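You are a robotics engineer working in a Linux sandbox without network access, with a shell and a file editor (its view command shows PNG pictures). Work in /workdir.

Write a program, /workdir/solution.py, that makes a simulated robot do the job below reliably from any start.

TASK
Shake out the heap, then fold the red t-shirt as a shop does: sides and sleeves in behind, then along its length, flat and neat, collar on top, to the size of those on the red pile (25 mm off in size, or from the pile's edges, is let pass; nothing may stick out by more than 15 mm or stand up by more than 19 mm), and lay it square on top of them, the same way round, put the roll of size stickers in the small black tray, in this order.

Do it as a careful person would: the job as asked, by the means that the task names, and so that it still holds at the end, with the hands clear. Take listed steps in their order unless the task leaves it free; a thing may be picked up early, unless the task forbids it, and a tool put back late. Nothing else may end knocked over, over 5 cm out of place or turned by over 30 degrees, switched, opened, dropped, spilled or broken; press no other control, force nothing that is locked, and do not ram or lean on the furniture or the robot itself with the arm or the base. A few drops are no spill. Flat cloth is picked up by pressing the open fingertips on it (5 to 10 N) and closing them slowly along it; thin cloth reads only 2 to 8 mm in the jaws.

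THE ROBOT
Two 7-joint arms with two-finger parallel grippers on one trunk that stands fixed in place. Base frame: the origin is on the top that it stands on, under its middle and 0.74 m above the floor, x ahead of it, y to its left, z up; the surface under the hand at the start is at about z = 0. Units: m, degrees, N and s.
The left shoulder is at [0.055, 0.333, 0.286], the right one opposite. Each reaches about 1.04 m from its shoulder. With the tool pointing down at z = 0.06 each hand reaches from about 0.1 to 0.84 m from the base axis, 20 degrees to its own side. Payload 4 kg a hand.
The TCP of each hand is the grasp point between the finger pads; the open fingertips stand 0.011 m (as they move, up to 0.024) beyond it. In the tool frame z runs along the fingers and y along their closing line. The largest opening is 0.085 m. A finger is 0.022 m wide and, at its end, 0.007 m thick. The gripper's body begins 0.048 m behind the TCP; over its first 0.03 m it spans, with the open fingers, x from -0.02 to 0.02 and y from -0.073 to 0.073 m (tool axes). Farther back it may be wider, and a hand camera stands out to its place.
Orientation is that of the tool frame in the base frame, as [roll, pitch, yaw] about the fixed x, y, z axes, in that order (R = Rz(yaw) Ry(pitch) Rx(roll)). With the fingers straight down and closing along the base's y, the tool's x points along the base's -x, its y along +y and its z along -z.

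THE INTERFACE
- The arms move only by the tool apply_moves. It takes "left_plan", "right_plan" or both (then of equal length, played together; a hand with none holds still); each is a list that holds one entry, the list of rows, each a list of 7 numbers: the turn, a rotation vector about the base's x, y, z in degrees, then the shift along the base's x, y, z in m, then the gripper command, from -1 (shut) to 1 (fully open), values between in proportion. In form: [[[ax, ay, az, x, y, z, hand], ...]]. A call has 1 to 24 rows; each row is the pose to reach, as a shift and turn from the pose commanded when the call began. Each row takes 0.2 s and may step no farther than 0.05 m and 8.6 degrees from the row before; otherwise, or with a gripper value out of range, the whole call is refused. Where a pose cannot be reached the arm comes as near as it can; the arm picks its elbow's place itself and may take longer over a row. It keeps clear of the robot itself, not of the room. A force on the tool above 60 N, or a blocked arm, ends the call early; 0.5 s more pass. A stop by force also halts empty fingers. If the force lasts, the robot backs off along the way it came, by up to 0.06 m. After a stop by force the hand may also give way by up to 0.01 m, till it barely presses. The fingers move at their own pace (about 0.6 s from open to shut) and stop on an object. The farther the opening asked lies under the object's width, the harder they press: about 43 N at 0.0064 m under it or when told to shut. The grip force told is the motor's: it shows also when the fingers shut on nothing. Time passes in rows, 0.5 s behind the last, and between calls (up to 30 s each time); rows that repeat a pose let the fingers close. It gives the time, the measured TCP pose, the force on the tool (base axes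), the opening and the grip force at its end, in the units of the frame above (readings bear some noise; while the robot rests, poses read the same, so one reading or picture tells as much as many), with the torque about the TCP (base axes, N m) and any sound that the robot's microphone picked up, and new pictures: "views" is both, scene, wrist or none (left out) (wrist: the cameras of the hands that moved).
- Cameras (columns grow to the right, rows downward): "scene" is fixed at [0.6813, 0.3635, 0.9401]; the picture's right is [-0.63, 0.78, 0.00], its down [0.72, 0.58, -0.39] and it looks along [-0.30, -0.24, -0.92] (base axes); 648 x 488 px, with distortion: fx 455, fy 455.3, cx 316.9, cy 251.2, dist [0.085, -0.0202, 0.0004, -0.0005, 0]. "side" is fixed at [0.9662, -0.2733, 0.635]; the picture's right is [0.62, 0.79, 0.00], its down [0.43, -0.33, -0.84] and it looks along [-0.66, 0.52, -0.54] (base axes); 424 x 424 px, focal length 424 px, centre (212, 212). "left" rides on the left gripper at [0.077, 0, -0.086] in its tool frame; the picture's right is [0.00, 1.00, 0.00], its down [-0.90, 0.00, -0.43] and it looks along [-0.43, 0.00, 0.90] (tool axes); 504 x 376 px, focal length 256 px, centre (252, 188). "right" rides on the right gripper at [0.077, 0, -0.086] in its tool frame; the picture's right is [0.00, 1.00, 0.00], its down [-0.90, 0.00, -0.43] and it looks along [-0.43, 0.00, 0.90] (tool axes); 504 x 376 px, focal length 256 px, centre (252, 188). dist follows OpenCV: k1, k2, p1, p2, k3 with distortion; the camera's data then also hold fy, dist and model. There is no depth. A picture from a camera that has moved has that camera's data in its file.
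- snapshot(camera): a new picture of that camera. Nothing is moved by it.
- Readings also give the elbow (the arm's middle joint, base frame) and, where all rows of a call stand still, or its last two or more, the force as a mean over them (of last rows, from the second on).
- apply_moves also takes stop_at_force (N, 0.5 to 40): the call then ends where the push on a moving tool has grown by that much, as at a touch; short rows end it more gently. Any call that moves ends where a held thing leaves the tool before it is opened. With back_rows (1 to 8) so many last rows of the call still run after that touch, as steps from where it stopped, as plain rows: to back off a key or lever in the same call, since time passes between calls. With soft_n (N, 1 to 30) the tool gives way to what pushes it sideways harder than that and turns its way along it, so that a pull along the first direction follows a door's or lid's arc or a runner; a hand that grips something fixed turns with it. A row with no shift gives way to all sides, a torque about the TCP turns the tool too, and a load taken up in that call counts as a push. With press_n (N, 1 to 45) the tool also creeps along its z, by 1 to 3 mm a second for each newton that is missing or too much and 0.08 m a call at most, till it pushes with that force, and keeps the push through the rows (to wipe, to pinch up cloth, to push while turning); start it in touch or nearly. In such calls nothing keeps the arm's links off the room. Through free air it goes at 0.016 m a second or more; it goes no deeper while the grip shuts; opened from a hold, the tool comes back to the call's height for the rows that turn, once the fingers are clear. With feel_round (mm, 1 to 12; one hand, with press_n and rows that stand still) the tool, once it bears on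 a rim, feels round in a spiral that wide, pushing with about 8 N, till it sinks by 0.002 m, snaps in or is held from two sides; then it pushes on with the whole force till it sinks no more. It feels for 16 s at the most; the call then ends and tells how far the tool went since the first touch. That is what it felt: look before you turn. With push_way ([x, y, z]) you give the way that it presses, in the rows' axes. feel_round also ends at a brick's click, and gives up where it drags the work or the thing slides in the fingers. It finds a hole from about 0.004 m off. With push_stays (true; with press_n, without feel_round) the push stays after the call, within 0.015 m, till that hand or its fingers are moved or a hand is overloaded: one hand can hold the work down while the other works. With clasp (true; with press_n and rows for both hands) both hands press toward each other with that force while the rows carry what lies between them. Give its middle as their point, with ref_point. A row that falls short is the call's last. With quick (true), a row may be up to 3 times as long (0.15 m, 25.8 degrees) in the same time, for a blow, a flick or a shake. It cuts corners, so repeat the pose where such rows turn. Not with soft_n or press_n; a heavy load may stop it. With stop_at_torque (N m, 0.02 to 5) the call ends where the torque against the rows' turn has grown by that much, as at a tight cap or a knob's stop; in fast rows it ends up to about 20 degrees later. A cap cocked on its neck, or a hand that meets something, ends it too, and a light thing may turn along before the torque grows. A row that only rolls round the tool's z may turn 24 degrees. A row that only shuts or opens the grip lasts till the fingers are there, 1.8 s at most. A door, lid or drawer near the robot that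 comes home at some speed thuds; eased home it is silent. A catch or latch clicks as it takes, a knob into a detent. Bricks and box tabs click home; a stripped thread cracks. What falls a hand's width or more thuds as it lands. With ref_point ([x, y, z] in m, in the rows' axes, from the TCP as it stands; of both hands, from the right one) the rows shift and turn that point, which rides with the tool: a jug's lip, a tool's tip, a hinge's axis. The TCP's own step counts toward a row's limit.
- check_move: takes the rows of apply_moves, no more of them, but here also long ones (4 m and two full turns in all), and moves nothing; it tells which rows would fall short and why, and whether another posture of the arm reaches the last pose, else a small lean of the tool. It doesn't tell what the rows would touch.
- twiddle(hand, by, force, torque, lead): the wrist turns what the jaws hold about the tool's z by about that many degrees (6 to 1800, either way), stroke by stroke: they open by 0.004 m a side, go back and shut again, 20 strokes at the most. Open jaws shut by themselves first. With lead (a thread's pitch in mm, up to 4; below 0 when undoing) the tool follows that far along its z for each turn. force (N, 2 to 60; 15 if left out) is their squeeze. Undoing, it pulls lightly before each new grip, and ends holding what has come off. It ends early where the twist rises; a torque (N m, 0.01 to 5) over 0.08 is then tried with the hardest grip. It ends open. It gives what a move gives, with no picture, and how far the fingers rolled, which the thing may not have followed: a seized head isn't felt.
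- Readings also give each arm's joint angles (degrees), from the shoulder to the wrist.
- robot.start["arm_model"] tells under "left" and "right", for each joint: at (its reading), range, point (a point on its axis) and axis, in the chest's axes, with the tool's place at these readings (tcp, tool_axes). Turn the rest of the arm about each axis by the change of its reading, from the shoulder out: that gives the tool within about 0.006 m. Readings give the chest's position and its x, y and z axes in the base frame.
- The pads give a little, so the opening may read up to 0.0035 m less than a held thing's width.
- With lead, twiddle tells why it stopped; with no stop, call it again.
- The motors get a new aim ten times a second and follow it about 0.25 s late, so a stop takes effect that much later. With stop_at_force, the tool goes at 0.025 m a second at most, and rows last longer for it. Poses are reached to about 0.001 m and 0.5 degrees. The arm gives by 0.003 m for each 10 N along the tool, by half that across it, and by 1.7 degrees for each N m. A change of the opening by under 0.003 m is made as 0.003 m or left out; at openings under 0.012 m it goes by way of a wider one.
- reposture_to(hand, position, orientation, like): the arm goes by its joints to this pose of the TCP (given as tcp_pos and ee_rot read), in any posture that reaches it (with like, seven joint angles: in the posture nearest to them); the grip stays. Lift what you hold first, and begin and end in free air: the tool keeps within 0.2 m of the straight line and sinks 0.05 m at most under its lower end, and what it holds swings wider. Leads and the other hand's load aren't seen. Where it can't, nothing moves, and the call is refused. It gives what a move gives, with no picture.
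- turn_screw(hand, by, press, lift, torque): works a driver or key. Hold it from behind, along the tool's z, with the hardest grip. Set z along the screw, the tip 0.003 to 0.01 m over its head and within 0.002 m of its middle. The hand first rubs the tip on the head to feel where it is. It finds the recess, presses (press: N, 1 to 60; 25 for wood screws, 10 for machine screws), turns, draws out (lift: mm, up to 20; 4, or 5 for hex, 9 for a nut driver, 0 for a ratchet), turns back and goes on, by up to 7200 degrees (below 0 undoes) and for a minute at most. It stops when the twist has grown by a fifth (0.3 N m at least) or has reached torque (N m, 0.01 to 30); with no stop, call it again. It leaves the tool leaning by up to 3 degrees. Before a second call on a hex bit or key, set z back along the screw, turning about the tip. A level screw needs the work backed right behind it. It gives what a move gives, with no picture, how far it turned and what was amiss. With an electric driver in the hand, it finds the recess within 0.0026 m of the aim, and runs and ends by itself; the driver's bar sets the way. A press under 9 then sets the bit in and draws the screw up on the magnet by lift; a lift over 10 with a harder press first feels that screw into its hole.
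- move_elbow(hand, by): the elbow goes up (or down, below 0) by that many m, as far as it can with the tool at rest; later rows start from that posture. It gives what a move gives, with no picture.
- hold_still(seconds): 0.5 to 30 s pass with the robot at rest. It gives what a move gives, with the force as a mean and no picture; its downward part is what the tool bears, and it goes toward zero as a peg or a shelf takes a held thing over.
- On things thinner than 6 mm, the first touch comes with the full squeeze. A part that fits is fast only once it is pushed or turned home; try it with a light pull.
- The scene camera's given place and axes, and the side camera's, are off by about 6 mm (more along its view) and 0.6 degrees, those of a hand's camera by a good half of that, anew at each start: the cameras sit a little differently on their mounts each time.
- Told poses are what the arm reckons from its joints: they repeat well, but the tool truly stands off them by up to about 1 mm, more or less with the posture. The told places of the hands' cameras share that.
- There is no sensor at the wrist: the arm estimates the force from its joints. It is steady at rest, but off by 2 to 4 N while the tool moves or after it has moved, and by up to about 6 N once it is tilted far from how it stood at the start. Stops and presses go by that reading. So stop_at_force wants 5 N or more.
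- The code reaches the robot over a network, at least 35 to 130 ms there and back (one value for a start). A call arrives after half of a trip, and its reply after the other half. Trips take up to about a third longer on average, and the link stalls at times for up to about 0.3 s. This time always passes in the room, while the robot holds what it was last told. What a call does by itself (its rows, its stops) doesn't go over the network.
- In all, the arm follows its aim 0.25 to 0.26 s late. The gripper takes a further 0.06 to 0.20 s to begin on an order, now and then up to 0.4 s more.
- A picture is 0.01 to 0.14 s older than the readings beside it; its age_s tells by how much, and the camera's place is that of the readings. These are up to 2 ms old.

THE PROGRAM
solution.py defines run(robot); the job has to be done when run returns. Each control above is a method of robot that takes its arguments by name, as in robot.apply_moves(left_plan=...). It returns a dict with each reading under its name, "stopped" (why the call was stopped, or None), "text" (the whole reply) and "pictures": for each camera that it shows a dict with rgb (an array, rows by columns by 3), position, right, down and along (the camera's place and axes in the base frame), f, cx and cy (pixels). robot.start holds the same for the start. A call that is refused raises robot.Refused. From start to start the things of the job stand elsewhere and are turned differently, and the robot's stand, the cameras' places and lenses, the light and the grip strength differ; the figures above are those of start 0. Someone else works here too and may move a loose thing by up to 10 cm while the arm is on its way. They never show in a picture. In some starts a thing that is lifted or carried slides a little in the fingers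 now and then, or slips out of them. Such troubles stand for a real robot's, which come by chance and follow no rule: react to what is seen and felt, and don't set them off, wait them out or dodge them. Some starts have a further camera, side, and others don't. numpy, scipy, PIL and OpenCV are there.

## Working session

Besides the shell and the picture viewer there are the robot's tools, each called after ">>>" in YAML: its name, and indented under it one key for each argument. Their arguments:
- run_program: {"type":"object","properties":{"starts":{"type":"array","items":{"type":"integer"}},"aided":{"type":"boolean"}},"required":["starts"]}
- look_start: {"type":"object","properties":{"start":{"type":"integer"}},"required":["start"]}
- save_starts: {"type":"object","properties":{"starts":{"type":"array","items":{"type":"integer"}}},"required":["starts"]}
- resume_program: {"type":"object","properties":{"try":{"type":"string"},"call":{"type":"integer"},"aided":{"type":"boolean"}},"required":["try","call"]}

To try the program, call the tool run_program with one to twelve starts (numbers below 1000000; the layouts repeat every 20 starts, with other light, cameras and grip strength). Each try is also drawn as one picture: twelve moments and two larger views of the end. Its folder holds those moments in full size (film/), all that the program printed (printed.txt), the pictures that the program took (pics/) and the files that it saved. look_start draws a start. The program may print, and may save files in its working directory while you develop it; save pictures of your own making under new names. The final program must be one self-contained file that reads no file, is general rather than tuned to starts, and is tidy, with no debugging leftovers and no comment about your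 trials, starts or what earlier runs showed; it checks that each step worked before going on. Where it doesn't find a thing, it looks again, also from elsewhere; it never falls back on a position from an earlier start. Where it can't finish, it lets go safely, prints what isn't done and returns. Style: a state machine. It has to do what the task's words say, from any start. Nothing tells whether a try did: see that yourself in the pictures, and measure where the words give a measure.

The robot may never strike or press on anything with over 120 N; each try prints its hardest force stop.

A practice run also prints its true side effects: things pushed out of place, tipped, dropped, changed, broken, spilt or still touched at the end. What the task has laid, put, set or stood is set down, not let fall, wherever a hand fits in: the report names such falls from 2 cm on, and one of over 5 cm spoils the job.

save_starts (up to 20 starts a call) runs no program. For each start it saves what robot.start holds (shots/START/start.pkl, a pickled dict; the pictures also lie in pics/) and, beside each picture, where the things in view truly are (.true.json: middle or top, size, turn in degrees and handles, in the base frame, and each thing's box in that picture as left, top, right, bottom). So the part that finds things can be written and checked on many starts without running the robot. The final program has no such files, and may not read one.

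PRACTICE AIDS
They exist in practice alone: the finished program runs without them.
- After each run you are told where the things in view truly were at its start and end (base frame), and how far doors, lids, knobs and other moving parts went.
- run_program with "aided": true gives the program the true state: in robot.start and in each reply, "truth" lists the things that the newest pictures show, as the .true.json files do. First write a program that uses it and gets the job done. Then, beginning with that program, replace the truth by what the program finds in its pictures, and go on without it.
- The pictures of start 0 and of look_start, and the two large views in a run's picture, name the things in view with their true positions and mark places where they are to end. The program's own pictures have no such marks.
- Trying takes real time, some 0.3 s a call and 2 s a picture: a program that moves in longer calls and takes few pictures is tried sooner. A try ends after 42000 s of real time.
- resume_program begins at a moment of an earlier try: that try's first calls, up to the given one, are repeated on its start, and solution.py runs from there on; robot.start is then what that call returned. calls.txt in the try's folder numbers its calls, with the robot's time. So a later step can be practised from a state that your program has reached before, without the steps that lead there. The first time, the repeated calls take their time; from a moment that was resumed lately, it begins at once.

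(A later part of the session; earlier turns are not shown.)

View /workdir/tmp/a.png

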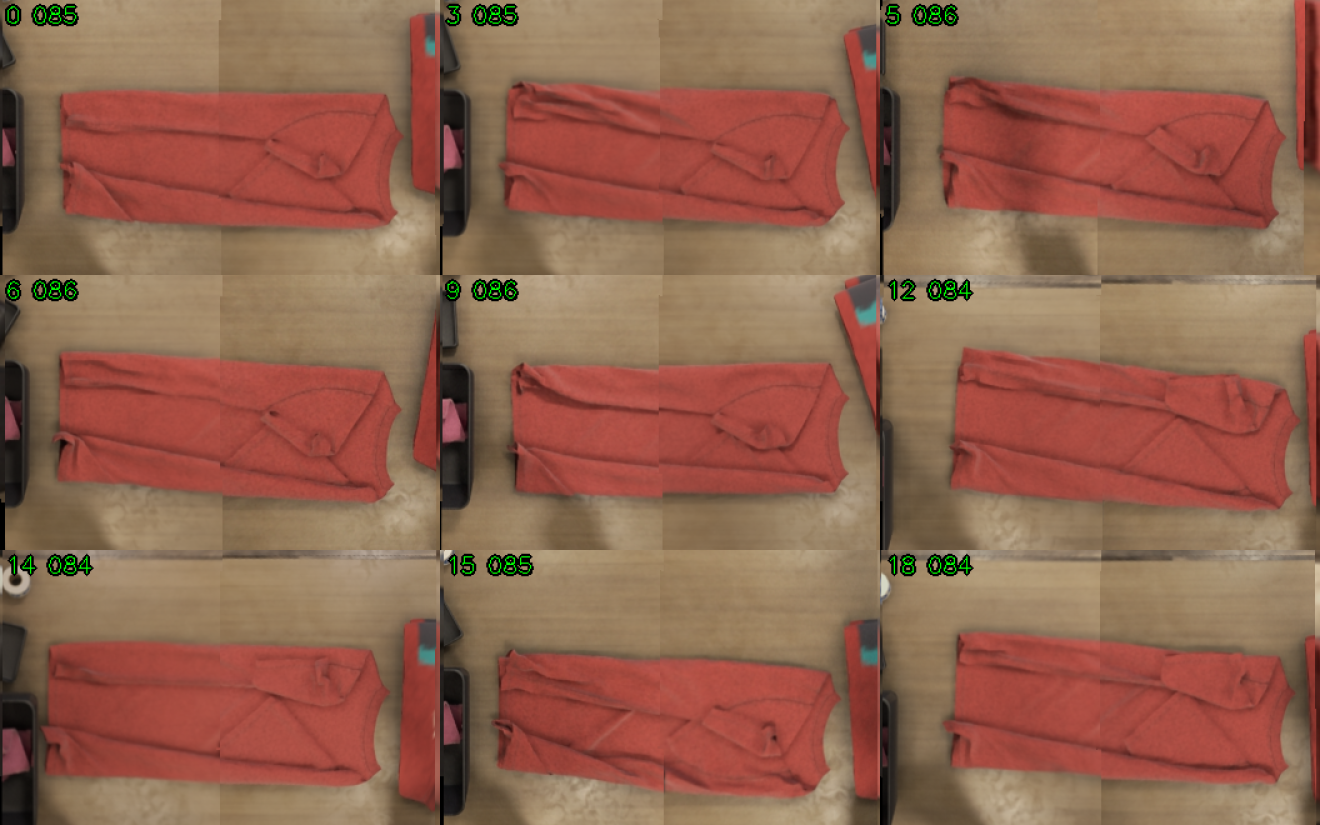

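```bash
cd /workdir && wc -l src/*.py && cat src/70_fold.py
```

```text
  180 src/10_motion.py
  187 src/20_vision.py
   81 src/30_things.py
   86 src/40_cloth.py
  149 src/50_job.py
   88 src/55_small.py
  109 src/60_shake.py
  135 src/70_fold.py
   62 src/80_stack.py
   27 src/90_run.py
   95 src/base.py
   20 src/dbg.py
   13 src/e1.py
   17 src/e2.py
   59 src/e3.py
   35 src/e5.py
 1343 total

    # ---- folding

    def fold_near(self):
        """Lift by shoulder and hem, so that the sleeve drops behind, and draw the shirt onto its front."""
        near, half = max(0.25, self.table_edge - 0.51), self.half_width()
        side = self.pile.corners()[np.argsort(-self.pile.corners()[:, 1])[:2]]
        side = side[np.argsort(side[:, 0])]
        collar = np.interp([near + 0.06, near + 0.22], side[:, 0], side[:, 1]).max() + 0.015
        y, span, slope = collar + 0.058, 0.625, 0.085

        def station(x, z, slack=0.0):
            return {'left': to([x, y + span - slack / 2, z + slope], 90), 'right': to([x, y + slack / 2, z], self.shoulder_yaw)}

        right, left = self.arms.tip('right'), self.arms.tip('left')
        inward = 0.02 * unit(above(left - right, 0))
        self.carry([{'left': to(above(left - inward, 0.22)), 'right': to(above(right + inward, 0.2))},
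                    station(self.table_edge - 0.15, 0.58, 0.03), station(self.table_edge - 0.1, 0.6)], 0.35)
        show(self.arms, 'tent')
        self.check_hold(HANDS, 'gather')
        far = self.table_edge + 0.04
        self.carry([station(far - 0.1, 0.53), station(far - 0.14, 0.6), station(far, 0.57)], 0.5, views='both')
        self.carry([station(far, 0.40), station(far - 0.25, 0.2), station(near - 0.01, 0.05)], 0.24)
        self.carry([{'left': to([near, y + span, slope]), 'right': to([near, y, 0.008])}], 0.15)
        show(self.arms, 'on its front')
        self.check_hold(HANDS, 'gather')
        self.let_go(['right'])
        guess = Box([near + half, collar], [0, 1], 0, 0)
        view, = self.look(right=[to([near + 0.1, y, 0.25]), peer('right', [near + 0.27, collar + 0.3], 0.56, -180)])
        show(self.arms, 'near seen')
        frame, miss = Cloth([view], self.bench()).fit(self.far_outline(), guess, 0.08, 12)
        log('near fit', frame.middle, heading(frame.way), miss, 'guess', guess.middle)
        if miss > 0.012:
            raise Trouble('the shirt does not lie flat', 'gather')
        fold = frame.local([near, y])[1]
        down = frame.local(self.arms.tip('left')[:2])[0]
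        goal = frame.at(down, 2 * fold - (HEM[1] - 0.015))
        log('fold at', fold, 'hem grip', down, goal)
        self.move({'left': [to(above((goal + self.arms.tip('left')[:2]) / 2, 0.06)), to(above(goal, 0.012))]}, 0.15)
        self.let_go(['left'])
        self.frame = frame
        return 'fold_far'

    @staticmethod
    def far_outline():
        return np.vstack([trace(NECK, 1), trace(NECK + [SEAM, CUFF_TOP, CUFF_LOW, ARMPIT, HEM, (HEM[0], 0.0)], -1)])

    def see_shirt(self, across=-0.08):
        """Look at the whole length of the shirt."""
        ways = {h: [to(above(self.arms.tip(h), max(0.2, self.arms.tip(h)[2]))),
                    to(above(self.frame.at(0.35 + 0.24 * SIDE[h], across), 0.42), 270 * SIDE[h], WIDE)] for h in HANDS}
        return Cloth(self.look(**ways), self.bench())

    def fold_far(self):
        """Fold the far side and its sleeve over onto the back."""
        cloth = self.see_shirt()
        show(self.arms, 'near folded')
        frame, miss = cloth.fit(self.far_outline(), self.frame, 0.06, 10)
        edge = Box(frame.at(0.37, 0), frame.way, 0.66, 2 * self.half_width()).edge(cloth.mask, cloth.seen, 1, 1, 0.09)
        log('far fit', frame.middle, heading(frame.way), miss, 'near edge', edge[::3, 1])
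        if miss > 0.012 or len(edge) < 10:
            raise Trouble('the shirt does not lie flat', 'gather')
        self.frame = frame
        fold = np.percentile(edge[:, 1], 70) - 2 * self.half_width()
        corner = cloth.tip(frame.way - normal(frame.way), frame.at(HEM[0], -HEM[1]), 0.07)
        cuff = cloth.tip(-normal(frame.way) - 0.3 * frame.way, frame.at(CUFF_TOP[0], -CUFF_TOP[1]), 0.16)
        if corner is None or cuff is None:
            raise Trouble('the far corners are not seen', 'gather')
        places = {'left': corner - 0.016 * frame.way + 0.02 * normal(frame.way),
                  'right': cuff + 0.012 * frame.way + 0.022 * normal(frame.way)}
        grips = {'left': (places['left'], *stance('left', above(places['left'], 0.003), heading(frame.way) + 90, 90)),
                 'right': (places['right'], *stance('right', above(places['right'], 0.003), heading(frame.way)))}
        log('far grips', grips, 'fold', fold)
        self.move({h: to(above(p, 0.2), yaw, 0.03, lean) for h, (p, yaw, lean) in grips.items()}, FAST)
        self.pinch(grips, 0.03, anchor=normal(frame.way))
        ways = {}
        for hand, (place, yaw, lean) in grips.items():
            down, across = frame.local(place)
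            flap = fold - across - PAD
            ways[hand] = [to(above(frame.at(down, fold + over * flap - PAD), 0.012 + up * flap)) for over, up in ARCH]
        self.move(ways, 0.2, views='both')
        show(self.arms, 'far over')
        held = [self.holds(h) for h in HANDS]
        self.let_go(HANDS)
        if not all(held):
            raise Trouble('the far side slipped from the fingers', 'fold_far')
        return 'fold_length'

    def see_strip(self):
        """The shirt with both sides in: its frame, set midway between its edges, and these edges."""
        cloth = self.see_shirt(0.0)
        shoulder = NECK + [(0.03, 0.126)]
        hem = [(HEM[0], 0.0), (HEM[0], 0.12)]
        shape = np.vstack([trace(line, side, 0.005) for line in (shoulder, hem) for side in (1, -1)])
        frame, miss = cloth.fit(shape, self.frame, 0.03, 5)
        box = Box(frame.at(0.37, 0), frame.way, 0.7, 2 * self.half_width())
        near, far = (box.edge(cloth.mask, cloth.seen, 1, sign, 0.09) for sign in (1, -1))
        log('strip', frame.middle, heading(frame.way), miss, 'near', near[::3, 1], 'far', far[::3, 1], 'hem', box.edge(cloth.mask, cloth.seen, 0, 1)[::3, 1] + 0.37)
        if min(len(near), len(far)) < 10:
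            raise Trouble('the folded sides are not seen', 'gather')
        return cloth, frame, near, far

    def fold_length(self):
        """Lift the collar end by the shoulders and turn it over onto the hem."""
        cloth, frame, near, far = self.see_strip()
        show(self.arms, 'sides in')
        sides = {'right': np.median(near[:5, 1]) - 0.028, 'left': 0.028 - np.median(far[:5, 1])}
        held_at = VARIANT.get('held_at', 0.055)
        places = {h: frame.at(held_at - 0.015, sides[h]) for h in HANDS}
        grips = {h: (places[h], *stance(h, above(places[h], 0.005), heading(frame.way), None, APART[h])) for h in HANDS}
        log('shoulder grips', grips)
        self.move({h: to(above(p, 0.2), yaw, 0.03, lean) for h, (p, yaw, lean) in grips.items()}, FAST)
        self.pinch(grips, 0.03, z=0.007, anchor=frame.way)
        fold = self.fold_at()
        reach = fold - held_at
        drag = np.clip(frame.at(fold + reach, 0)[1] - 0.24, 0.06, frame.at(fold, 0)[1] - self.pile_side() - 0.04)

        def station(down, z):
            apart = np.clip(1 - (down - held_at) / (1.5 * reach), 0, 1)
            return {h: to(above(frame.at(down - drag, sides[h]), z), lean=apart * APART[h]) for h in HANDS}

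        self.carry([station(held_at + drag, 0.07), station(held_at + 0.012, 0.075)], 0.2)
        show(self.arms, 'dragged')
        self.check_hold(HANDS, 'fold_length')
        self.carry([station(fold + over * (reach - 0.008), 0.018 + up * reach) for over, up in ARCH], 0.22, views='both')
        show(self.arms, 'turned over')
        held = [self.holds(h) for h in HANDS]
        self.let_go(HANDS, away=0.01 * frame.way)
        if not all(held):
            raise Trouble('the collar end slipped from the fingers', 'gather')
        self.packet = Box(frame.at(1.5 * fold - drag, (sides['left'] + sides['right']) / 2), -frame.way, fold, 2 * self.half_width())
        return 'stack'

    def fold_at(self):
        return self.pile.length + 0.01
```

```bash
cd /workdir && cat src/50_job.py src/dbg.py
```

```text
# ---------------------------------------------------------------- the job

FAST = 0.5
PAD = 0.011          # half a finger's width
APART = {'left': np.array([-10.0, 0.0]), 'right': np.array([14.0, 0.0])}   # leans that keep the wrists apart
ARCH = ((-0.7, 0.35), (0.0, 0.7), (0.65, 0.45), (1.0, 0.0))   # a flap's way over its fold line, in flap lengths


class Trouble(Exception):
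    """A step did not work; carries the state to go on with."""

    def __init__(self, what, state):
        super().__init__(what)
        self.state = state


def peer(hand, spot, height, yaw):
    """The waypoint that aims a hand's camera at a spot, from as nearly above it as the arm reaches."""
    outward = unit(np.asarray(spot)[:2] - SHOULDER[hand][:2])
    for back in np.arange(0.0, 0.5, 0.01):
        lean = -12 * along(yaw) + np.degrees(np.arctan2(back, height)) * outward
        p = above(np.asarray(spot)[:2] - back * outward, height) + tool_rotation(yaw, lean).apply([-0.077, 0, 0.086 + TIP])
        if reaches(hand, p, lean[None])[0]:
            return to(p, yaw, WIDE, lean)
    return to(above(spot, height - 0.12), yaw, WIDE)


def stance(hand, p, closing, usual=None, wanted=(0.0, 0.0)):
    """Yaw and lean with both fingertips level at p, closing as nearly along this heading as the reach allows."""
    usual = 160 * SIDE[hand] if usual is None else usual
    options = []
    for twist in range(-90, 91, 5):
        yaw = wrap(closing - 90, usual, 180) + twist
        lean = least_lean(hand, p, along(yaw) * (along(yaw) @ wanted), along(yaw))
        if lean is not None and 45 <= yaw * SIDE[hand] <= 285:
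            options.append((abs(twist) + 0.7 * np.linalg.norm(lean - wanted) + 3 * max(0, np.linalg.norm(lean) - 28), yaw, lean))
    if not options:
        raise Trouble('a place is out of reach', 'gather')
    return min(options, key=lambda option: option[0])[1:]


class Job:
    """The state machine: each state is a method that gives the name of the next."""

    def __init__(self, robot):
        self.robot, self.arms = robot, Arms(robot)
        self.pile = self.basket = self.table_edge = self.tray_home = None
        self.move = self.arms.move

    # ---- looking

    def views(self, hands, hide_pile=True):
        """The newest pictures of these hands, blind to the other arm and to the pile."""
        views = []
        for hand in hands:
            view = View(self.arms.reply['pictures'][hand], self.arms.width(hand))
            other = HANDS[hand == 'left']
            p, turn = self.arms.tcp(other)
            wrist = p + turn.apply([0, 0, -0.31])
            view.hide(p + turn.apply([[0, 0, 0], [0, 0.04, -0.07], [0, -0.04, -0.07], [0.07, 0, -0.1]]), 0.045)
            view.hide([p + turn.apply([0, 0, -0.1]), wrist], 0.06)
            view.hide(np.linspace(wrist, self.arms.reply[other + '_elbow'], 5), 0.06)
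            if hide_pile and self.pile is not None:
                view.hide([above(c, z) for c in self.pile.corners(0.012) for z in (0, PILE_TOP)])
            views.append(view)
        return views

    def look(self, hide_pile=True, **ways):
        """Move hands to where they see well, and take their pictures."""
        ways = {h: (w if isinstance(w, list) else [w]) + [to()] for h, w in ways.items()}
        self.move(ways, FAST, views='wrist')
        if any(h not in (self.arms.reply.get('pictures') or {}) for h in ways):
            self.move({h: to() for h in ways}, views='wrist')
        return self.views(list(ways), hide_pile)

    def bench(self):
        """The part of the table where the shirt may lie."""
        return (GRID_X > 0.125) & (GRID_X < self.table_edge - 0.004) & (GRID_Y < self.basket[1] - 0.02)

    def pile_side(self):
        return self.pile.corners()[:, 1].max()

    # ---- handling cloth

    def holds(self, hand):
        return 0.0012 < self.arms.width(hand) < 0.03

    def pinch(self, grips, gap, z=0.003, anchor=None, force=7):
        """Press the open fingertips on the cloth and shut them along it. grips: hand -> (place, yaw, lean).

        With an anchor way, the finger on that side stays where it is and the other comes to it.
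        """
        short = 0.013 * (gap / WIDE) ** 2
        self.move({h: to(above(p, z + 0.06), yaw, gap, lean) for h, (p, yaw, lean) in grips.items()}, FAST)
        tips = {h: above(p, z + 0.004) + short * tool_rotation(yaw, lean).apply([0, 0, 1]) for h, (p, yaw, lean) in grips.items()}
        self.move({h: to(tips[h], lean=grips[h][2]) for h in grips}, 0.15)
        ways = {}
        for hand, (_, yaw, _) in grips.items():
            closing, state = along(yaw + 90), self.arms.state(hand)
            drift = 0.0 if anchor is None else (closing @ anchor) * gap / 2
            ways[hand] = [to(rows=3), to(state[:3] + above(drift * closing, 0), gap=0.0, lean=state[4:6], rows=5), to()]
        self.move(ways, press_n=force)
        show(self.arms, 'pinched')

    def check_hold(self, hands, state):
        if not all(self.holds(h) for h in hands):
            raise Trouble('the cloth is not in the fingers', state)

    def let_go(self, hands, gap=0.025, away=(0.0, 0.0), rise=0.07):
        """Open the fingers a little and lift them off."""
        ways = {}
        for h in hands:
            state = self.arms.state(h)
            ways[h] = [to(gap=gap), to(rows=2), to(state[:3] + above(away, 0.02), lean=state[4:6], rows=2),
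                       to(state[:3] + above(away, rise), lean=state[4:6])]
        self.move(ways)

    # ---- the table and the things on it

    def survey(self):
        for hand in ('right', 'left'):
            self.arms.unwind(hand, [0.42, 0.3 * SIDE[hand], 0.40], 180 * SIDE[hand])
        return 'find_things'

    def find_things(self):
        for x, y in ((0.5, 0.32), (0.42, 0.24), (0.58, 0.44)):
            left, right = self.look(left=peer('left', [x, y], 0.62, 180), right=peer('right', [x, y - 0.64], 0.62, -180), hide_pile=False)
            tray, pile = find_tray(left), find_print(right.plan(PILE_TOP))
            if tray is None or pile is None:
                continue
            left, right = self.look(left=peer('left', tray.middle + [0.02, 0.08], 0.56, 270),
                                    right=peer('right', pile[0] - 0.075 * pile[1], 0.585, -270), hide_pile=False)
            tray, self.pile, self.table_edge = find_tray(left), find_pile(right), find_table_edge(left)
            self.basket = None if tray is None else find_basket(left, tray)
            if all(thing is not None for thing in (tray, self.pile, self.basket, self.table_edge)):
                log('found', tray.middle, self.pile.middle, heading(self.pile.way), self.pile.length, self.pile.width, self.basket, self.table_edge)
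                return 'clear_roll'
        raise Trouble('the pile, the tray or the basket is not found', 'give_up')

    def seek(self, finder, near):
        """Find a small thing with the left camera: from over where it was, then from round about."""
        for shift, height in (((0, 0), 0.33), ((-0.05, -0.08), 0.5), ((0, 0.12), 0.5), ((-0.1, -0.3), 0.55)):
            view, = self.look(left=peer('left', np.asarray(near) + shift - [0.03, 0], height, 180))
            found = finder(view)
            if found is not None:
                return found
        return None


import time
LOG = open('log.txt', 'w')
T0 = time.time()
def log(*a):
    print(*[np.round(x, 3).tolist() if isinstance(x, np.ndarray) else (round(x, 3) if isinstance(x, float) else x) for x in a], file=LOG); LOG.flush()
def show(arms, tag=''):
    L = arms.reply
    log(tag, 't=%.1f real=%.0f' % (L['clock'], time.time() - T0), *[(h[0], np.round(arms.tip(h), 3).tolist(), L[h+'_force'], L[h+'_grip_width']) for h in HANDS], L.get('stopped') or '')
    for t in L.get('truth', []) or []:
        if t.get('name') == 'red t-shirt': log('    ', t['own_corners'], 'neck', t['neck'], 'top', t['top_z'], 'open', t['lies_open'])

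_move = Arms.move
def _logged(self, ways, *a, **k):
    ok = _move(self, ways, *a, **k)
    odd = [l[:200] for l in self.reply['text'].split('\n') if l and ':' not in l[:24]]
    if not ok or (odd and 'press_n' not in k): log('  ! move', ok, list(ways), 't=%.1f' % self.reply['clock'], self.reply['stopped'], odd[:3], *([] if ok else [self.reply[h + '_joint angles'] for h in ways]))
    return ok
Arms.move = _logged
```

```bash
cd /workdir && cat src/10_motion.py src/40_cloth.py src/60_shake.py
```

```text
import cv2
import numpy as np
from scipy import ndimage
from scipy.spatial import cKDTree
from scipy.spatial.transform import Rotation

HANDS = ('left', 'right')
SIDE = {'left': 1.0, 'right': -1.0}
SHOULDER = {'left': np.array([0.06, 0.33, 0.286]), 'right': np.array([0.06, -0.33, 0.286])}
UPPER_ARM, FOREARM, WRIST_TO_TIP = 0.42, 0.314, 0.334
TIP = 0.024          # the shut fingertips stand this far beyond the TCP
WIDE = 0.085
POINT_DOWN = Rotation.from_euler('xyz', [180, 0, 180], degrees=True)


def unit(v):
    v = np.asarray(v, float)
    return v / (np.linalg.norm(v) + 1e-12)


def heading(v):
    return float(np.degrees(np.arctan2(v[1], v[0])))


def along(degrees):
    return np.array([np.cos(np.radians(degrees)), np.sin(np.radians(degrees))])


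def normal(v):
    return np.array([-v[1], v[0]])


def wrap(angle, centre=0.0, period=360.0):
    return centre + (angle - centre + period / 2) % period - period / 2


def above(p, z):
    return np.array([p[0], p[1], z])


def tool_rotation(yaw, lean):
    """The tool pointing down, turned by yaw, then leaning by the level vector lean (degrees)."""
    tip = Rotation.from_rotvec(np.radians([lean[1], -lean[0], 0.0]))
    return tip * Rotation.from_euler('z', yaw, degrees=True) * POINT_DOWN


def reaches(hand, p, leans):
    """For each lean: can the arm put its fingertips at p, with its elbow up?"""
    angle = np.radians(np.linalg.norm(leans, axis=1)) + 1e-9
    axis = np.c_[np.radians(leans) * (np.sin(angle) / angle)[:, None], -np.cos(angle)]
    wrist = p - WRIST_TO_TIP * axis - SHOULDER[hand]
    span, radius = np.linalg.norm(wrist, axis=1), np.hypot(wrist[:, 0], wrist[:, 1])
    bend = (span ** 2 + FOREARM ** 2 - UPPER_ARM ** 2) / (2 * span * FOREARM)
    slope = np.arctan2(wrist[:, 2], radius) - np.arccos(np.clip(bend, -1, 1))
    forearm = np.c_[wrist[:, :2] * (np.cos(slope) / radius)[:, None], np.sin(slope)]
    straight = (forearm * axis).sum(1) > np.cos(np.radians(108))
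    return (span > 0.265) & (span < 0.705) & (radius > 0.10) & straight


LEAN_STEPS = np.array(sorted(np.arange(-45, 120, 0.5), key=abs))


def least_lean(hand, p, lean=(0.0, 0.0), way=None):
    """The lean nearest to the wanted one, changed along way, with which p is in reach (or None)."""
    outward = unit((p - SHOULDER[hand])[:2])
    way = outward if way is None else way * np.sign(way @ outward + 1e-9)
    leans = np.asarray(lean) + LEAN_STEPS[:, None] * way
    good = reaches(hand, p, leans)
    return leans[good.argmax()] if good.any() else None


def to(p=None, yaw=None, gap=None, lean=None, rows=1):
    """A waypoint of the fingertips; what is left out stays, but a new place is met upright if it can be."""
    if lean is None and p is not None:
        lean = (0.0, 0.0)
    return {'p': p, 'yaw': yaw, 'lean': lean, 'gap': gap, 'rows': rows}


class Arms:
    """Moves the fingertips of one or both hands through waypoints."""

    def __init__(self, robot):
        self.robot = robot
        self.reply = robot.start
        self.gap = {h: self.width(h) if self.width(h) > 0.016 else 0.0 for h in HANDS}

    def width(self, hand):
        return self.reply[hand + '_grip_width']

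    def force(self, hand):
        return np.array(self.reply[hand + '_force'])

    def tcp(self, hand):
        turn = Rotation.from_euler('xyz', self.reply[hand + '_ee_rot'], degrees=True)
        return np.array(self.reply[hand + '_tcp_pos']), turn

    def state(self, hand):
        """x, y, z of the fingertips, yaw, lean (two numbers) and opening."""
        p, turn = self.tcp(hand)
        axis = turn.apply([0, 0, 1])
        lean = unit(axis[:2]) * np.degrees(np.arccos(np.clip(-axis[2], -1, 1)))
        yaw = -np.degrees((tool_rotation(0, lean).inv() * turn).as_rotvec()[2])
        return np.r_[p + TIP * axis, wrap(yaw, 160 * SIDE[hand]), lean, self.gap[hand]]

    def tip(self, hand):
        return self.state(hand)[:3]

    def unwind(self, hand, p, yaw):
        """Go to p in the elbow-up posture that all other moves count on."""
        azimuth = -SIDE[hand] * heading(np.asarray(p) - SHOULDER[hand])
        like = [azimuth, 15, 0, 85, 0, 80, wrap(180 - azimuth - SIDE[hand] * yaw)]
        place, turn = self.pose(hand, np.r_[p, yaw, 0, 0, 0])
        self.reply = self.robot.reposture_to(hand=hand, position=place.tolist(), like=like,
                                             orientation=turn.as_euler('xyz', degrees=True).tolist())

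    @staticmethod
    def pose(hand, state):
        lean = least_lean(hand, state[:3], state[4:6])
        turn = tool_rotation(state[3], state[4:6] if lean is None else lean)
        return state[:3] - TIP * turn.apply([0, 0, 1]), turn

    def leg(self, begin, end, step, turn, least):
        """Evenly spaced rows from one state of the hands to the next."""
        share = np.linspace(0, 1, 17)
        cost = np.full(len(share) - 1, 1e-6)
        for h in begin:
            poses = [self.pose(h, begin[h] + u * (end[h] - begin[h])) for u in share]
            cost = np.maximum(cost, [max(np.linalg.norm(b[0] - a[0]) / step, np.degrees((b[1] * a[1].inv()).magnitude()) / turn)
                                     for a, b in zip(poses, poses[1:])])
        total = np.r_[0, np.cumsum(cost)]
        count = max(least, int(np.ceil(total[-1])))
        shares = np.interp(np.arange(1, count + 1) / count, total / total[-1], share)
        return [{h: begin[h] + u * (end[h] - begin[h]) for h in begin} for u in shares]

    def move(self, ways, speed=0.24, views=None, **options):
        """Run the waypoints of each hand in step. False if the move was stopped or fell short."""
        ways = {h: w if isinstance(w, list) else [w] for h, w in ways.items()}
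        quick = speed > 0.25
        now = {h: self.state(h) for h in ways}
        rows = []
        for i in range(max(len(w) for w in ways.values())):
            goal, least = {h: s.copy() for h, s in now.items()}, 1
            for h, way in ways.items():
                point = way[i] if i < len(way) else to()
                least = max(least, point['rows'])
                for key, part in (('p', slice(0, 3)), ('yaw', 3), ('lean', slice(4, 6)), ('gap', 6)):
                    if point[key] is not None:
                        goal[h][part] = point[key]
            rows += self.leg(now, goal, 0.2 * speed, 17.0 if quick else 7.6, least)
            now = goal
        if quick:
            options['quick'] = True
        while rows:
            rows = self.play(rows, 3 if quick else 1, views, options)
            if self.reply['stopped']:
                return False
        return 'press_n' in options or all(np.linalg.norm(self.tip(h) - now[h][:3]) < 0.015 for h in ways)

    def play(self, rows, scale, views, options):
        """Send as many rows as one call takes; gives back the rest."""
        origin = {h: self.tcp(h) for h in rows[0]}
        last, plans, rest = dict(origin), {h: [] for h in origin}, list(rows)
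        for _ in range(24):
            poses = {h: self.pose(h, rest[0][h]) for h in origin}
            turns = {h: (poses[h][1] * last[h][1].inv()).as_rotvec() for h in origin}
            excess = max(max(np.linalg.norm(poses[h][0] - last[h][0]) / 0.0498, np.degrees(np.linalg.norm(turns[h])) / 8.5)
                         for h in origin) / scale
            share = 1 / np.ceil(max(excess, 1))
            for h, (p, turn) in origin.items():
                last[h] = (last[h][0] + share * (poses[h][0] - last[h][0]), Rotation.from_rotvec(share * turns[h]) * last[h][1])
                self.gap[h] = rest[0][h][6]
                grip = np.clip(2 * self.gap[h] / WIDE - 1, -1, 1)
                plans[h].append(np.r_[np.degrees((last[h][1] * turn.inv()).as_rotvec()), last[h][0] - p, grip].tolist())
            if share == 1:
                rest.pop(0)
            if not rest:
                options = dict(options, views=views) if views else options
                break
        self.reply = self.robot.apply_moves(**{h + '_plan': [plan] for h, plan in plans.items()}, **options)
        return rest


# The flat shirt, as (down from the collar's peaks, across from the middle).
NECK = [(0.024, 0.0), (0.018, 0.04), (0.0, 0.075)]
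SEAM, CUFF_TOP, CUFF_LOW, ARMPIT, HEM = (0.074, 0.2015), (0.195, 0.355), (0.304, 0.284), (0.296, 0.239), (0.70, 0.235)
LETTERS_DOWN, SUN_DOWN = 0.172, 0.252


def trace(corners, side=1, step=0.01):
    """Evenly spaced points along a line through corners, on one side of the shirt."""
    corners = np.array(corners) * [1, side]
    way = np.r_[0, np.cumsum(np.linalg.norm(np.diff(corners, axis=0), axis=1))]
    at = np.arange(0, way[-1], step)
    return np.c_[np.interp(at, way, corners[:, 0]), np.interp(at, way, corners[:, 1])]


def frame_through(marks, places):
    """The shirt's frame that puts two of its points on two places, as well as can be."""
    marks, places = np.array(marks), np.array(places)[:, :2]
    way = along(heading(places[1] - places[0]) - heading(marks[1] - marks[0]))
    return Box(places.mean(0) - marks.mean(0) @ np.array([way, normal(way)]), way, 0, 0)


class Cloth:
    """The loose shirt as some views show it within a region of the table."""

    def __init__(self, views, region, z=0.003):
        plans = [view.plan(z) for view in views]
        for plan in plans:
            plan.seen &= region
        self.plan = Plan.merge(plans)
        self.seen = self.plan.seen
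        parts = blobs(self.plan.cloth(), 0.003)
        self.mask = parts[0] if parts else np.zeros_like(self.seen)
        for plan in plans:
            self.mask &= ~plan.seen | morph(plan.cloth(), cv2.MORPH_DILATE, 0.005)
        self.sure = morph(self.seen, cv2.MORPH_ERODE, 0.0075)
        rim = outline(self.mask)
        self.rim = rim[sample(self.sure, rim) > 0.5]
        marks = np.ones(self.mask.shape, np.uint8)
        marks[tuple(np.round(cells(self.rim)).astype(int).T)] = 0
        self.to_rim = cv2.distanceTransform(marks, cv2.DIST_L2, 5) * CELL

    def fit(self, shape, guess, shift, turn):
        """Lay an outline on the cloth's rim, near a guess. Gives the frame and the mean miss."""
        costs = np.where(self.sure, np.minimum(self.to_rim, 0.025), 0.01).astype(np.float32)
        pivot = shape.mean(0)
        centre, angle = guess.at(*pivot), heading(guess.way)
        for count in (10, 3, 3):
            steps = np.linspace(-1, 1, 2 * count + 1)
            shifts = np.stack(np.meshgrid(steps, steps), -1).reshape(-1, 2) * shift + centre
            angles = angle + turn * np.linspace(-1, 1, min(2 * count + 1, 13))
            misses = np.array([sample(costs, shifts[:, None] + (shape - pivot) @ np.array([along(a), along(a + 90)])).mean(1)
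                               for a in angles])
            i, j = np.unravel_index(misses.argmin(), misses.shape)
            centre, angle, shift, turn = shifts[j], angles[i], 1.2 * shift / count, turn / 4
        frame = Box(centre - pivot @ np.array([along(angle), along(angle + 90)]), along(angle), 0, 0)
        return frame, float(misses.min())

    def tip(self, way, near=None, reach=1.0):
        """The point of the rim farthest along way (within reach of near); None if there is no rim."""
        rim = self.rim if near is None else self.rim[np.linalg.norm(self.rim - near, axis=1) < reach]
        if len(rim) == 0:
            return None
        lead = rim @ unit(way)
        best = rim[lead.argmax()]
        return rim[(lead > lead.max() - 0.003) & (np.linalg.norm(rim - best, axis=1) < 0.02)].mean(0)

    def inward(self, point, radius=0.04):
        """The way from a point of the rim into the cloth."""
        close = self.mask & (np.linalg.norm(GRID - point, axis=-1) < radius)
        return unit(GRID[close].mean(0) - point) if close.any() else np.zeros(2)

    def lobes(self):
        """The bits that stand out from a heap, those that stand out most first."""
        middle = GRID[self.mask].mean(0)
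        reach = np.linalg.norm(self.rim - middle, axis=1)
        tips = []
        for i in np.argsort(-reach):
            if all(np.linalg.norm(self.rim[i] - tip) > 0.07 for tip in tips):
                tips.append(self.rim[i])
        return tips

    def shows_letters(self, frame):
        patch = polygon([frame.at(LETTERS_DOWN + a, b) for a, b in ((-0.04, -0.1), (-0.04, 0.1), (0.04, 0.1), (0.04, -0.1))])
        return area(self.plan.white & self.mask & patch) > 0.0005

    # ---- from the heap to a spread shirt

    def middle_y(self):
        return (self.pile_side() + self.basket[1]) / 2

    def overview(self, centre, spread=0.26, skew=0.0, z=0.40):
        """Both cameras look in toward a place from either side of it."""
        return self.look(**{h: to([centre[0] + SIDE[h] * skew, centre[1] + SIDE[h] * spread, z], 270 * SIDE[h], WIDE) for h in HANDS})

    def stand_aside(self):
        return to([0.36, self.basket[1] + 0.05, 0.38], 230, WIDE)

    def take_tip(self, hand, tip, outward, gap, usual=None):
        """Look at a corner of the cloth from close by, then pinch it."""
        yaw, lean = stance(hand, above(tip, 0.005), heading(outward) + 90, usual)
        view, = self.look(**{hand: to(above(tip, 0.13), yaw, WIDE, lean)})
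        cloth = Cloth([view], self.bench(), 0.006)
        again = cloth.tip(outward, tip, 0.06)
        if again is None or np.linalg.norm(again - tip) > 0.045:
            raise Trouble('the cloth has moved', 'gather')
        log('tip', tip, again, cloth.inward(again), yaw, lean)
        self.pinch({hand: (again + 0.018 * cloth.inward(again), yaw, lean)}, gap, z=0.008)

    def gather(self):
        """Take the bit that stands out most from the heap."""
        cloth = Cloth(self.overview([self.table_edge - 0.3, self.middle_y() - 0.1]), self.bench(), 0.02)
        if area(cloth.mask) < 0.01:
            raise Trouble('the shirt is not found', 'gather')
        middle = GRID[cloth.mask].mean(0)
        views = self.overview(middle, 0.19, 0.12, 0.35) + self.overview(middle, 0.19, -0.12, 0.35)
        cloth = Cloth(views, self.bench(), 0.008)
        tip, middle = cloth.lobes()[0], GRID[cloth.mask].mean(0)
        log('lobes', [round(float(np.linalg.norm(t - middle)), 3) for t in cloth.lobes()[:3]])
        self.move({'left': self.stand_aside(), 'right': to(above(tip, 0.3), -180)}, FAST)
        self.take_tip('right', tip, unit(tip - middle), 0.05)
        return 'shake'

    def shake(self):
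        """Let the shirt hang from that bit, shake it, and draw it off so that its lowest corner trails."""
        top = np.array([0.47, min(self.middle_y() + 0.08, 0.3), 0.88])
        self.move({'right': [to(above(self.arms.tip('right'), 0.25)), to(top, -140)]}, 0.4)
        self.check_hold(['right'], 'gather')
        self.move({'right': [to(top - [0, 0, 0.08]), to(top)] * 3 + [to(rows=2)]}, 0.7)
        show(self.arms, 'shaken')
        end = np.array([0.40, top[1] - 0.60, 0.33])
        self.move({'right': [to(top - [0, 0.02, 0.14]), to(end, -100)]}, 0.3)
        self.check_hold(['right'], 'gather')
        outward = unit((top - end)[:2])
        view, = self.look(left=peer('left', top[:2] - 0.02 * outward, 0.5, 180))
        show(self.arms, 'trailing')
        tip = Cloth([view], self.bench(), 0.006).tip(outward)
        if tip is None:
            raise Trouble('no corner trails on the table', 'gather')
        self.take_tip('left', tip, outward, 0.05, 110)
        return 'spread'

    def hold_out(self, x, z, right_y, span, slope=0.0):
        """Waypoints for both hands, holding an edge of the shirt across the table."""
        return {'left': to([x, right_y + span, z + slope], 110), 'right': to([x, right_y, z], -110)}

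    def carry(self, stations, speed, **options):
        return self.move({h: [station[h] for station in stations] for h in HANDS}, speed, **options)

    def spread(self):
        """Stretch the shirt between the two corners, shake it out and draw it onto the table."""
        x, y, span = self.table_edge - 0.02, self.pile_side() - 0.12, 0.745
        self.carry([self.hold_out(0.5, 0.35, y + 0.08, span - 0.16), self.hold_out(x - 0.1, 0.6, y + 0.04, span - 0.08)], 0.4)
        self.check_hold(HANDS, 'gather')
        self.carry([self.hold_out(x - 0.1, 0.6, y, span)], 0.1, stop_at_force=7)
        show(self.arms, 'stretched')
        y, span = self.arms.tip('right')[1], self.arms.tip('left')[1] - self.arms.tip('right')[1]
        flap = [self.hold_out(x - 0.06, 0.52, y, span), self.hold_out(x - 0.1, 0.62, y, span)]
        self.carry(flap * 2 + [self.hold_out(x + 0.05, 0.56, y, span)], 0.6)
        self.check_hold(HANDS, 'gather')
        near = max(0.24, self.table_edge - 0.52)
        self.carry([self.hold_out(x + 0.05, 0.42, y, span), self.hold_out(near, 0.15, y, span),
                    {'left': to([near, y + span, 0.04]), 'right': to([near, y + 0.01, 0.06])}], 0.3)
        show(self.arms, 'laid')
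        self.check_hold(HANDS, 'gather')
        self.guess = frame_through([CUFF_TOP, (HEM[0], -HEM[1])], [self.arms.tip(h) for h in ('right', 'left')])
        self.let_go(['right'], gap=0.04)
        return 'take_shoulder'

    def take_shoulder(self):
        """Find the collar, and pinch the shoulder where the first side is to be folded."""
        view, = self.look(right=[to(above(self.arms.tip('right'), 0.3), -150), peer('right', self.guess.at(0.15, -0.12), 0.5, -180)])
        show(self.arms, 'diagonal')
        cloth = Cloth([view], self.bench())
        shape = np.vstack([trace(NECK + [SEAM], 1), trace(NECK + [SEAM, CUFF_TOP, CUFF_LOW], -1)])
        frame, miss = cloth.fit(shape, self.guess, 0.13, 24)
        log('diagonal fit', frame.middle, heading(frame.way), miss, cloth.shows_letters(frame))
        if miss > 0.009 or not cloth.shows_letters(frame):
            raise Trouble('the shirt does not lie with its front up', 'gather')
        collar = np.vstack([trace(NECK + [SEAM], 1)[:11], trace(NECK + [SEAM], -1)])
        frame, _ = cloth.fit(collar, frame, 0.02, 10)
        place = frame.at(0.058, -self.half_width())
        yaw, lean = stance('right', above(place, 0.003), heading(frame.way) + 90, -150)
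        view, = self.look(right=to(above(place, 0.16), yaw, WIDE, lean))
        frame, miss = Cloth([view], self.bench()).fit(collar, frame, 0.02, 6)
        log('shoulder', place, frame.at(0.058, -self.half_width()), miss, yaw, lean)
        if miss > 0.009:
            raise Trouble('the shirt has moved', 'take_shoulder')
        self.pinch({'right': (frame.at(0.058, -self.half_width()), yaw, lean)}, 0.035)
        self.shoulder_yaw = yaw - heading(frame.way) + 90
        return 'fold_near'

    def half_width(self):
        return self.pile.width / 2 + 0.002
```

```bash
cd /workdir && grep -v "joints allow" runs/006_start0/log.txt | cut -c1-420 | tail -32; ls runs/006_start0/pics | grep png | tr '\n' ' '; tail -8 runs/006_start0/calls.txt | cut -c1-200; cat vis.py
```

```text
     [[0.257, 0.37, 0.047], [0.453, 0.063, 0.002], [0.232, -0.39, 0.011], [0.638, 0.078, 0.001]] neck [0.498, -0.236, 0.028] top 0.072 open 0.54
== fold_near
tent t=124.0 real=3406 ('l', [0.676, 0.434, 0.684], [0.9, -1.0, -3.9], 0.0032) ('r', [0.676, -0.191, 0.595], [0.2, 1.2, -2.6], 0.0032) 
     [[0.67, 0.441, 0.69], [0.695, 0.433, 0.273], [0.686, -0.088, 0.111], [0.734, -0.031, 0.439]] neck [0.687, -0.22, 0.47] top 0.701 open 0.12
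on its front t=132.5 real=3685 ('l', [0.268, 0.434, 0.085], [-1.7, -1.6, -0.1], 0.0032) ('r', [0.268, -0.19, 0.009], [-0.2, 1.3, 1.8], 0.0032) 
     [[0.268, 0.442, 0.092], [0.584, 0.435, 0.002], [0.72, -0.104, 0.001], [0.409, -0.036, 0.007]] neck [0.358, -0.22, 0.003] top 0.115 open 0.71
near seen t=138.0 real=3905 ('l', [0.268, 0.434, 0.085], [-1.3, -1.7, -0.1], 0.0032) ('r', [0.479, 0.047, 0.435], [0.2, -0.2, -0.7], 0.0852) 
     [[0.268, 0.442, 0.092], [0.584, 0.435, 0.001], [0.72, -0.104, 0.001], [0.409, -0.036, 0.007]] neck [0.357, -0.22, 0.003] top 0.116 open 0.72
near fit [0.379, -0.267] 91.5 0.005 guess [0.407, -0.248]
fold at 0.109 hem grip 0.704 [0.362, 0.437]
== fold_far
near folded t=147.4 real=4062 ('l', [0.443, 0.324, 0.42], [-0.9, 0.8, -0.5], 0.0852) ('r', [0.456, -0.156, 0.42], [1.4, 0.8, 0.2], 0.0852) 
     [[0.371, 0.435, 0.006], [0.584, 0.435, 0.002], [0.72, -0.104, 0.001], [0.409, -0.035, 0.006]] neck [0.357, -0.219, 0.003] top 0.032 open 0.7
far fit [0.386, -0.277] 92.542 0.005 near edge [0.131, 0.13, 0.127, 0.122, 0.119, 0.116, 0.113, 0.105, 0.097]
far grips {'left': (array([0.56772921, 0.41012882]), 92.54166666666666, array([-0.,  0.])), 'right': (array([ 0.71436449, -0.07773742]), -177.45833333333334, array([0., 0.]))} fold -0.154
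pinched t=156.9 real=4205 ('l', [0.555, 0.409, 0.003], [1.3, -0.9, 6.3], 0.0028) ('r', [0.717, -0.076, 0.002], [-0.3, 1.3, 7.2], 0.0036) 
     [[0.375, 0.434, 0.008], [0.571, 0.43, 0.002], [0.721, -0.09, 0.001], [0.409, -0.035, 0.006]] neck [0.358, -0.218, 0.002] top 0.032 open 0.69
far over t=160.2 real=4343 ('l', [0.472, 0.406, 0.008], [0.2, -0.5, 2.2], 0.0028) ('r', [0.37, -0.094, 0.008], [4.5, 0.5, 5.8], 0.0036) 
     [[0.374, 0.435, 0.007], [0.487, 0.426, 0.012], [0.378, -0.103, 0.004], [0.404, -0.036, 0.005]] neck [0.35, -0.219, 0.004] top 0.032 open 0.49
== fold_length
strip [0.419, -0.269] 92.229 0.006 near [0.17, 0.168, 0.162, 0.157, 0.154, 0.152, 0.146, 0.139, 0.128] far [0.096, 0.101, 0.104, 0.107, 0.107, 0.11, 0.12, 0.123, 0.123] hem [0.702, 0.703, 0.702, 0.703, 0.701, 0.707, 0.701, 0.702, 0.704]
sides in t=167.7 real=4505 ('l', [0.359, 0.312, 0.419], [-1.2, 0.4, -0.5], 0.0852) ('r', [0.382, -0.167, 0.42], [1.4, -0.5, -0.1], 0.0852) 
     [[0.374, 0.435, 0.008], [0.46, 0.427, 0.029], [0.379, -0.104, 0.011], [0.404, -0.036, 0.005]] neck [0.35, -0.219, 0.004] top 0.032 open 0.49
shoulder grips {'left': (array([ 0.4897456 , -0.22612147]), 182.22916666666669, array([0.00756182, 0.00029435])), 'right': (array([ 0.27790603, -0.23436753]), -177.77083333333331, array([-4.00755953, -0.15599802]))}
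pinched t=176.8 real=4636 ('l', [0.49, -0.214, 0.002], [-1.0, -1.9, 6.4], 0.0) ('r', [0.276, -0.22, 0.003], [1.5, -2.9, 6.5], 0.0) 
     [[0.374, 0.435, 0.008], [0.46, 0.427, 0.029], [0.379, -0.104, 0.011], [0.405, -0.036, 0.005]] neck [0.35, -0.219, 0.002] top 0.032 open 0.49
dragged t=179.9 real=4675 ('l', [0.494, -0.35, 0.068], [-0.8, -1.1, -0.5], 0.0) ('r', [0.282, -0.361, 0.073], [-0.1, 0.8, -1.0], 0.0) 
     [[0.374, 0.435, 0.008], [0.46, 0.427, 0.029], [0.379, -0.103, 0.011], [0.405, -0.036, 0.005]] neck [0.35, -0.219, 0.003] top 0.032 open 0.5
TROUBLE the cloth is not in the fingers
== give_up
gave up t=183.7 real=4693 ('l', [0.481, 0.378, 0.401], [-0.4, 1.4, -0.4], 0.0852) ('r', [0.48, -0.14, 0.4], [0.2, -1.0, -0.5], 0.0852) 
     [[0.374, 0.435, 0.008], [0.46, 0.427, 0.029], [0.379, -0.103, 0.011], [0.405, -0.036, 0.005]] neck [0.35, -0.219, 0.003] top 0.032 open 0.5
000_left.png 000_right.png 000_scene.png 000_side.png 005_left.png 005_right.png 006_left.png 006_right.png 007_left.png 009_left.png 016_left.png 017_left.png 023_left.png 023_right.png 024_left.png 024_right.png 026_left.png 026_right.png 029_right.png 038_left.png 040_left.png 052_right.png 054_right.png 060_left.png 060_right.png 060_scene.png 065_right.png 069_left.png 069_right.png 075_left.png 075_right.png 075_scene.png 077_left.png 077_right.png 085_left.png 085_right.png 56 163.5 s apply_moves
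57 167.7 s apply_moves
58 170.6 s apply_moves
59 172.5 s apply_moves
60 174.4 s apply_moves
61 176.8 s apply_moves
62 179.9 s apply_moves
63 183.7 s apply_moves
import sys,time,re,ast,warnings; warnings.simplefilter('ignore')
from dev import *
for f in sorted(glob.glob('/workdir/src/[1-4]*.py')): exec(open(f).read())
def classes(plan):
    im=np.clip(plan.colour*[150,125,95],0,255).astype(np.uint8); c=im.copy()//2
    for m,col in((plan.red,(255,0,0)),(plan.yellow,(255,255,0)),(plan.teal,(0,255,255)),(plan.dark,(0,0,255)),(plan.white,(255,255,255))): c[m]=col
    c[~plan.seen]//=3
    return im,c
def up(im,x=(0.0,1.0),y=(-0.85,1.05)):
    a=np.round(cells([[x[0],y[0]],[x[1],y[1]]])).astype(int); return np.ascontiguousarray(im[a[0,0]:a[1,0],a[0,1]:a[1,1]][::-1,::-1,::-1])
def pics(run,s,h): return sorted(glob.glob(f'/workdir/runs/{run:03d}_start{s}/pics/*_{h}.png'))
def pair(run,s,k,x=(0.1,0.85),y=None,z=0.005):
    """merged top view of the k-th reply that has both hand cameras"""
    F=[f for f in pics(run,s,'left') if os.path.exists(f.replace('left','right'))]
    P=Plan.merge([View(load(F[k].replace('left',h)),0.085).plan(z) for h in HANDS]); c=(load(F[k])['position'][1]+load(F[k].replace('left','right'))['position'][1])/2
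    return lab(up(classes(P)[0],x,y or (c-0.44,c+0.44)),f'{s} {F[k][-12:-9]}')
```

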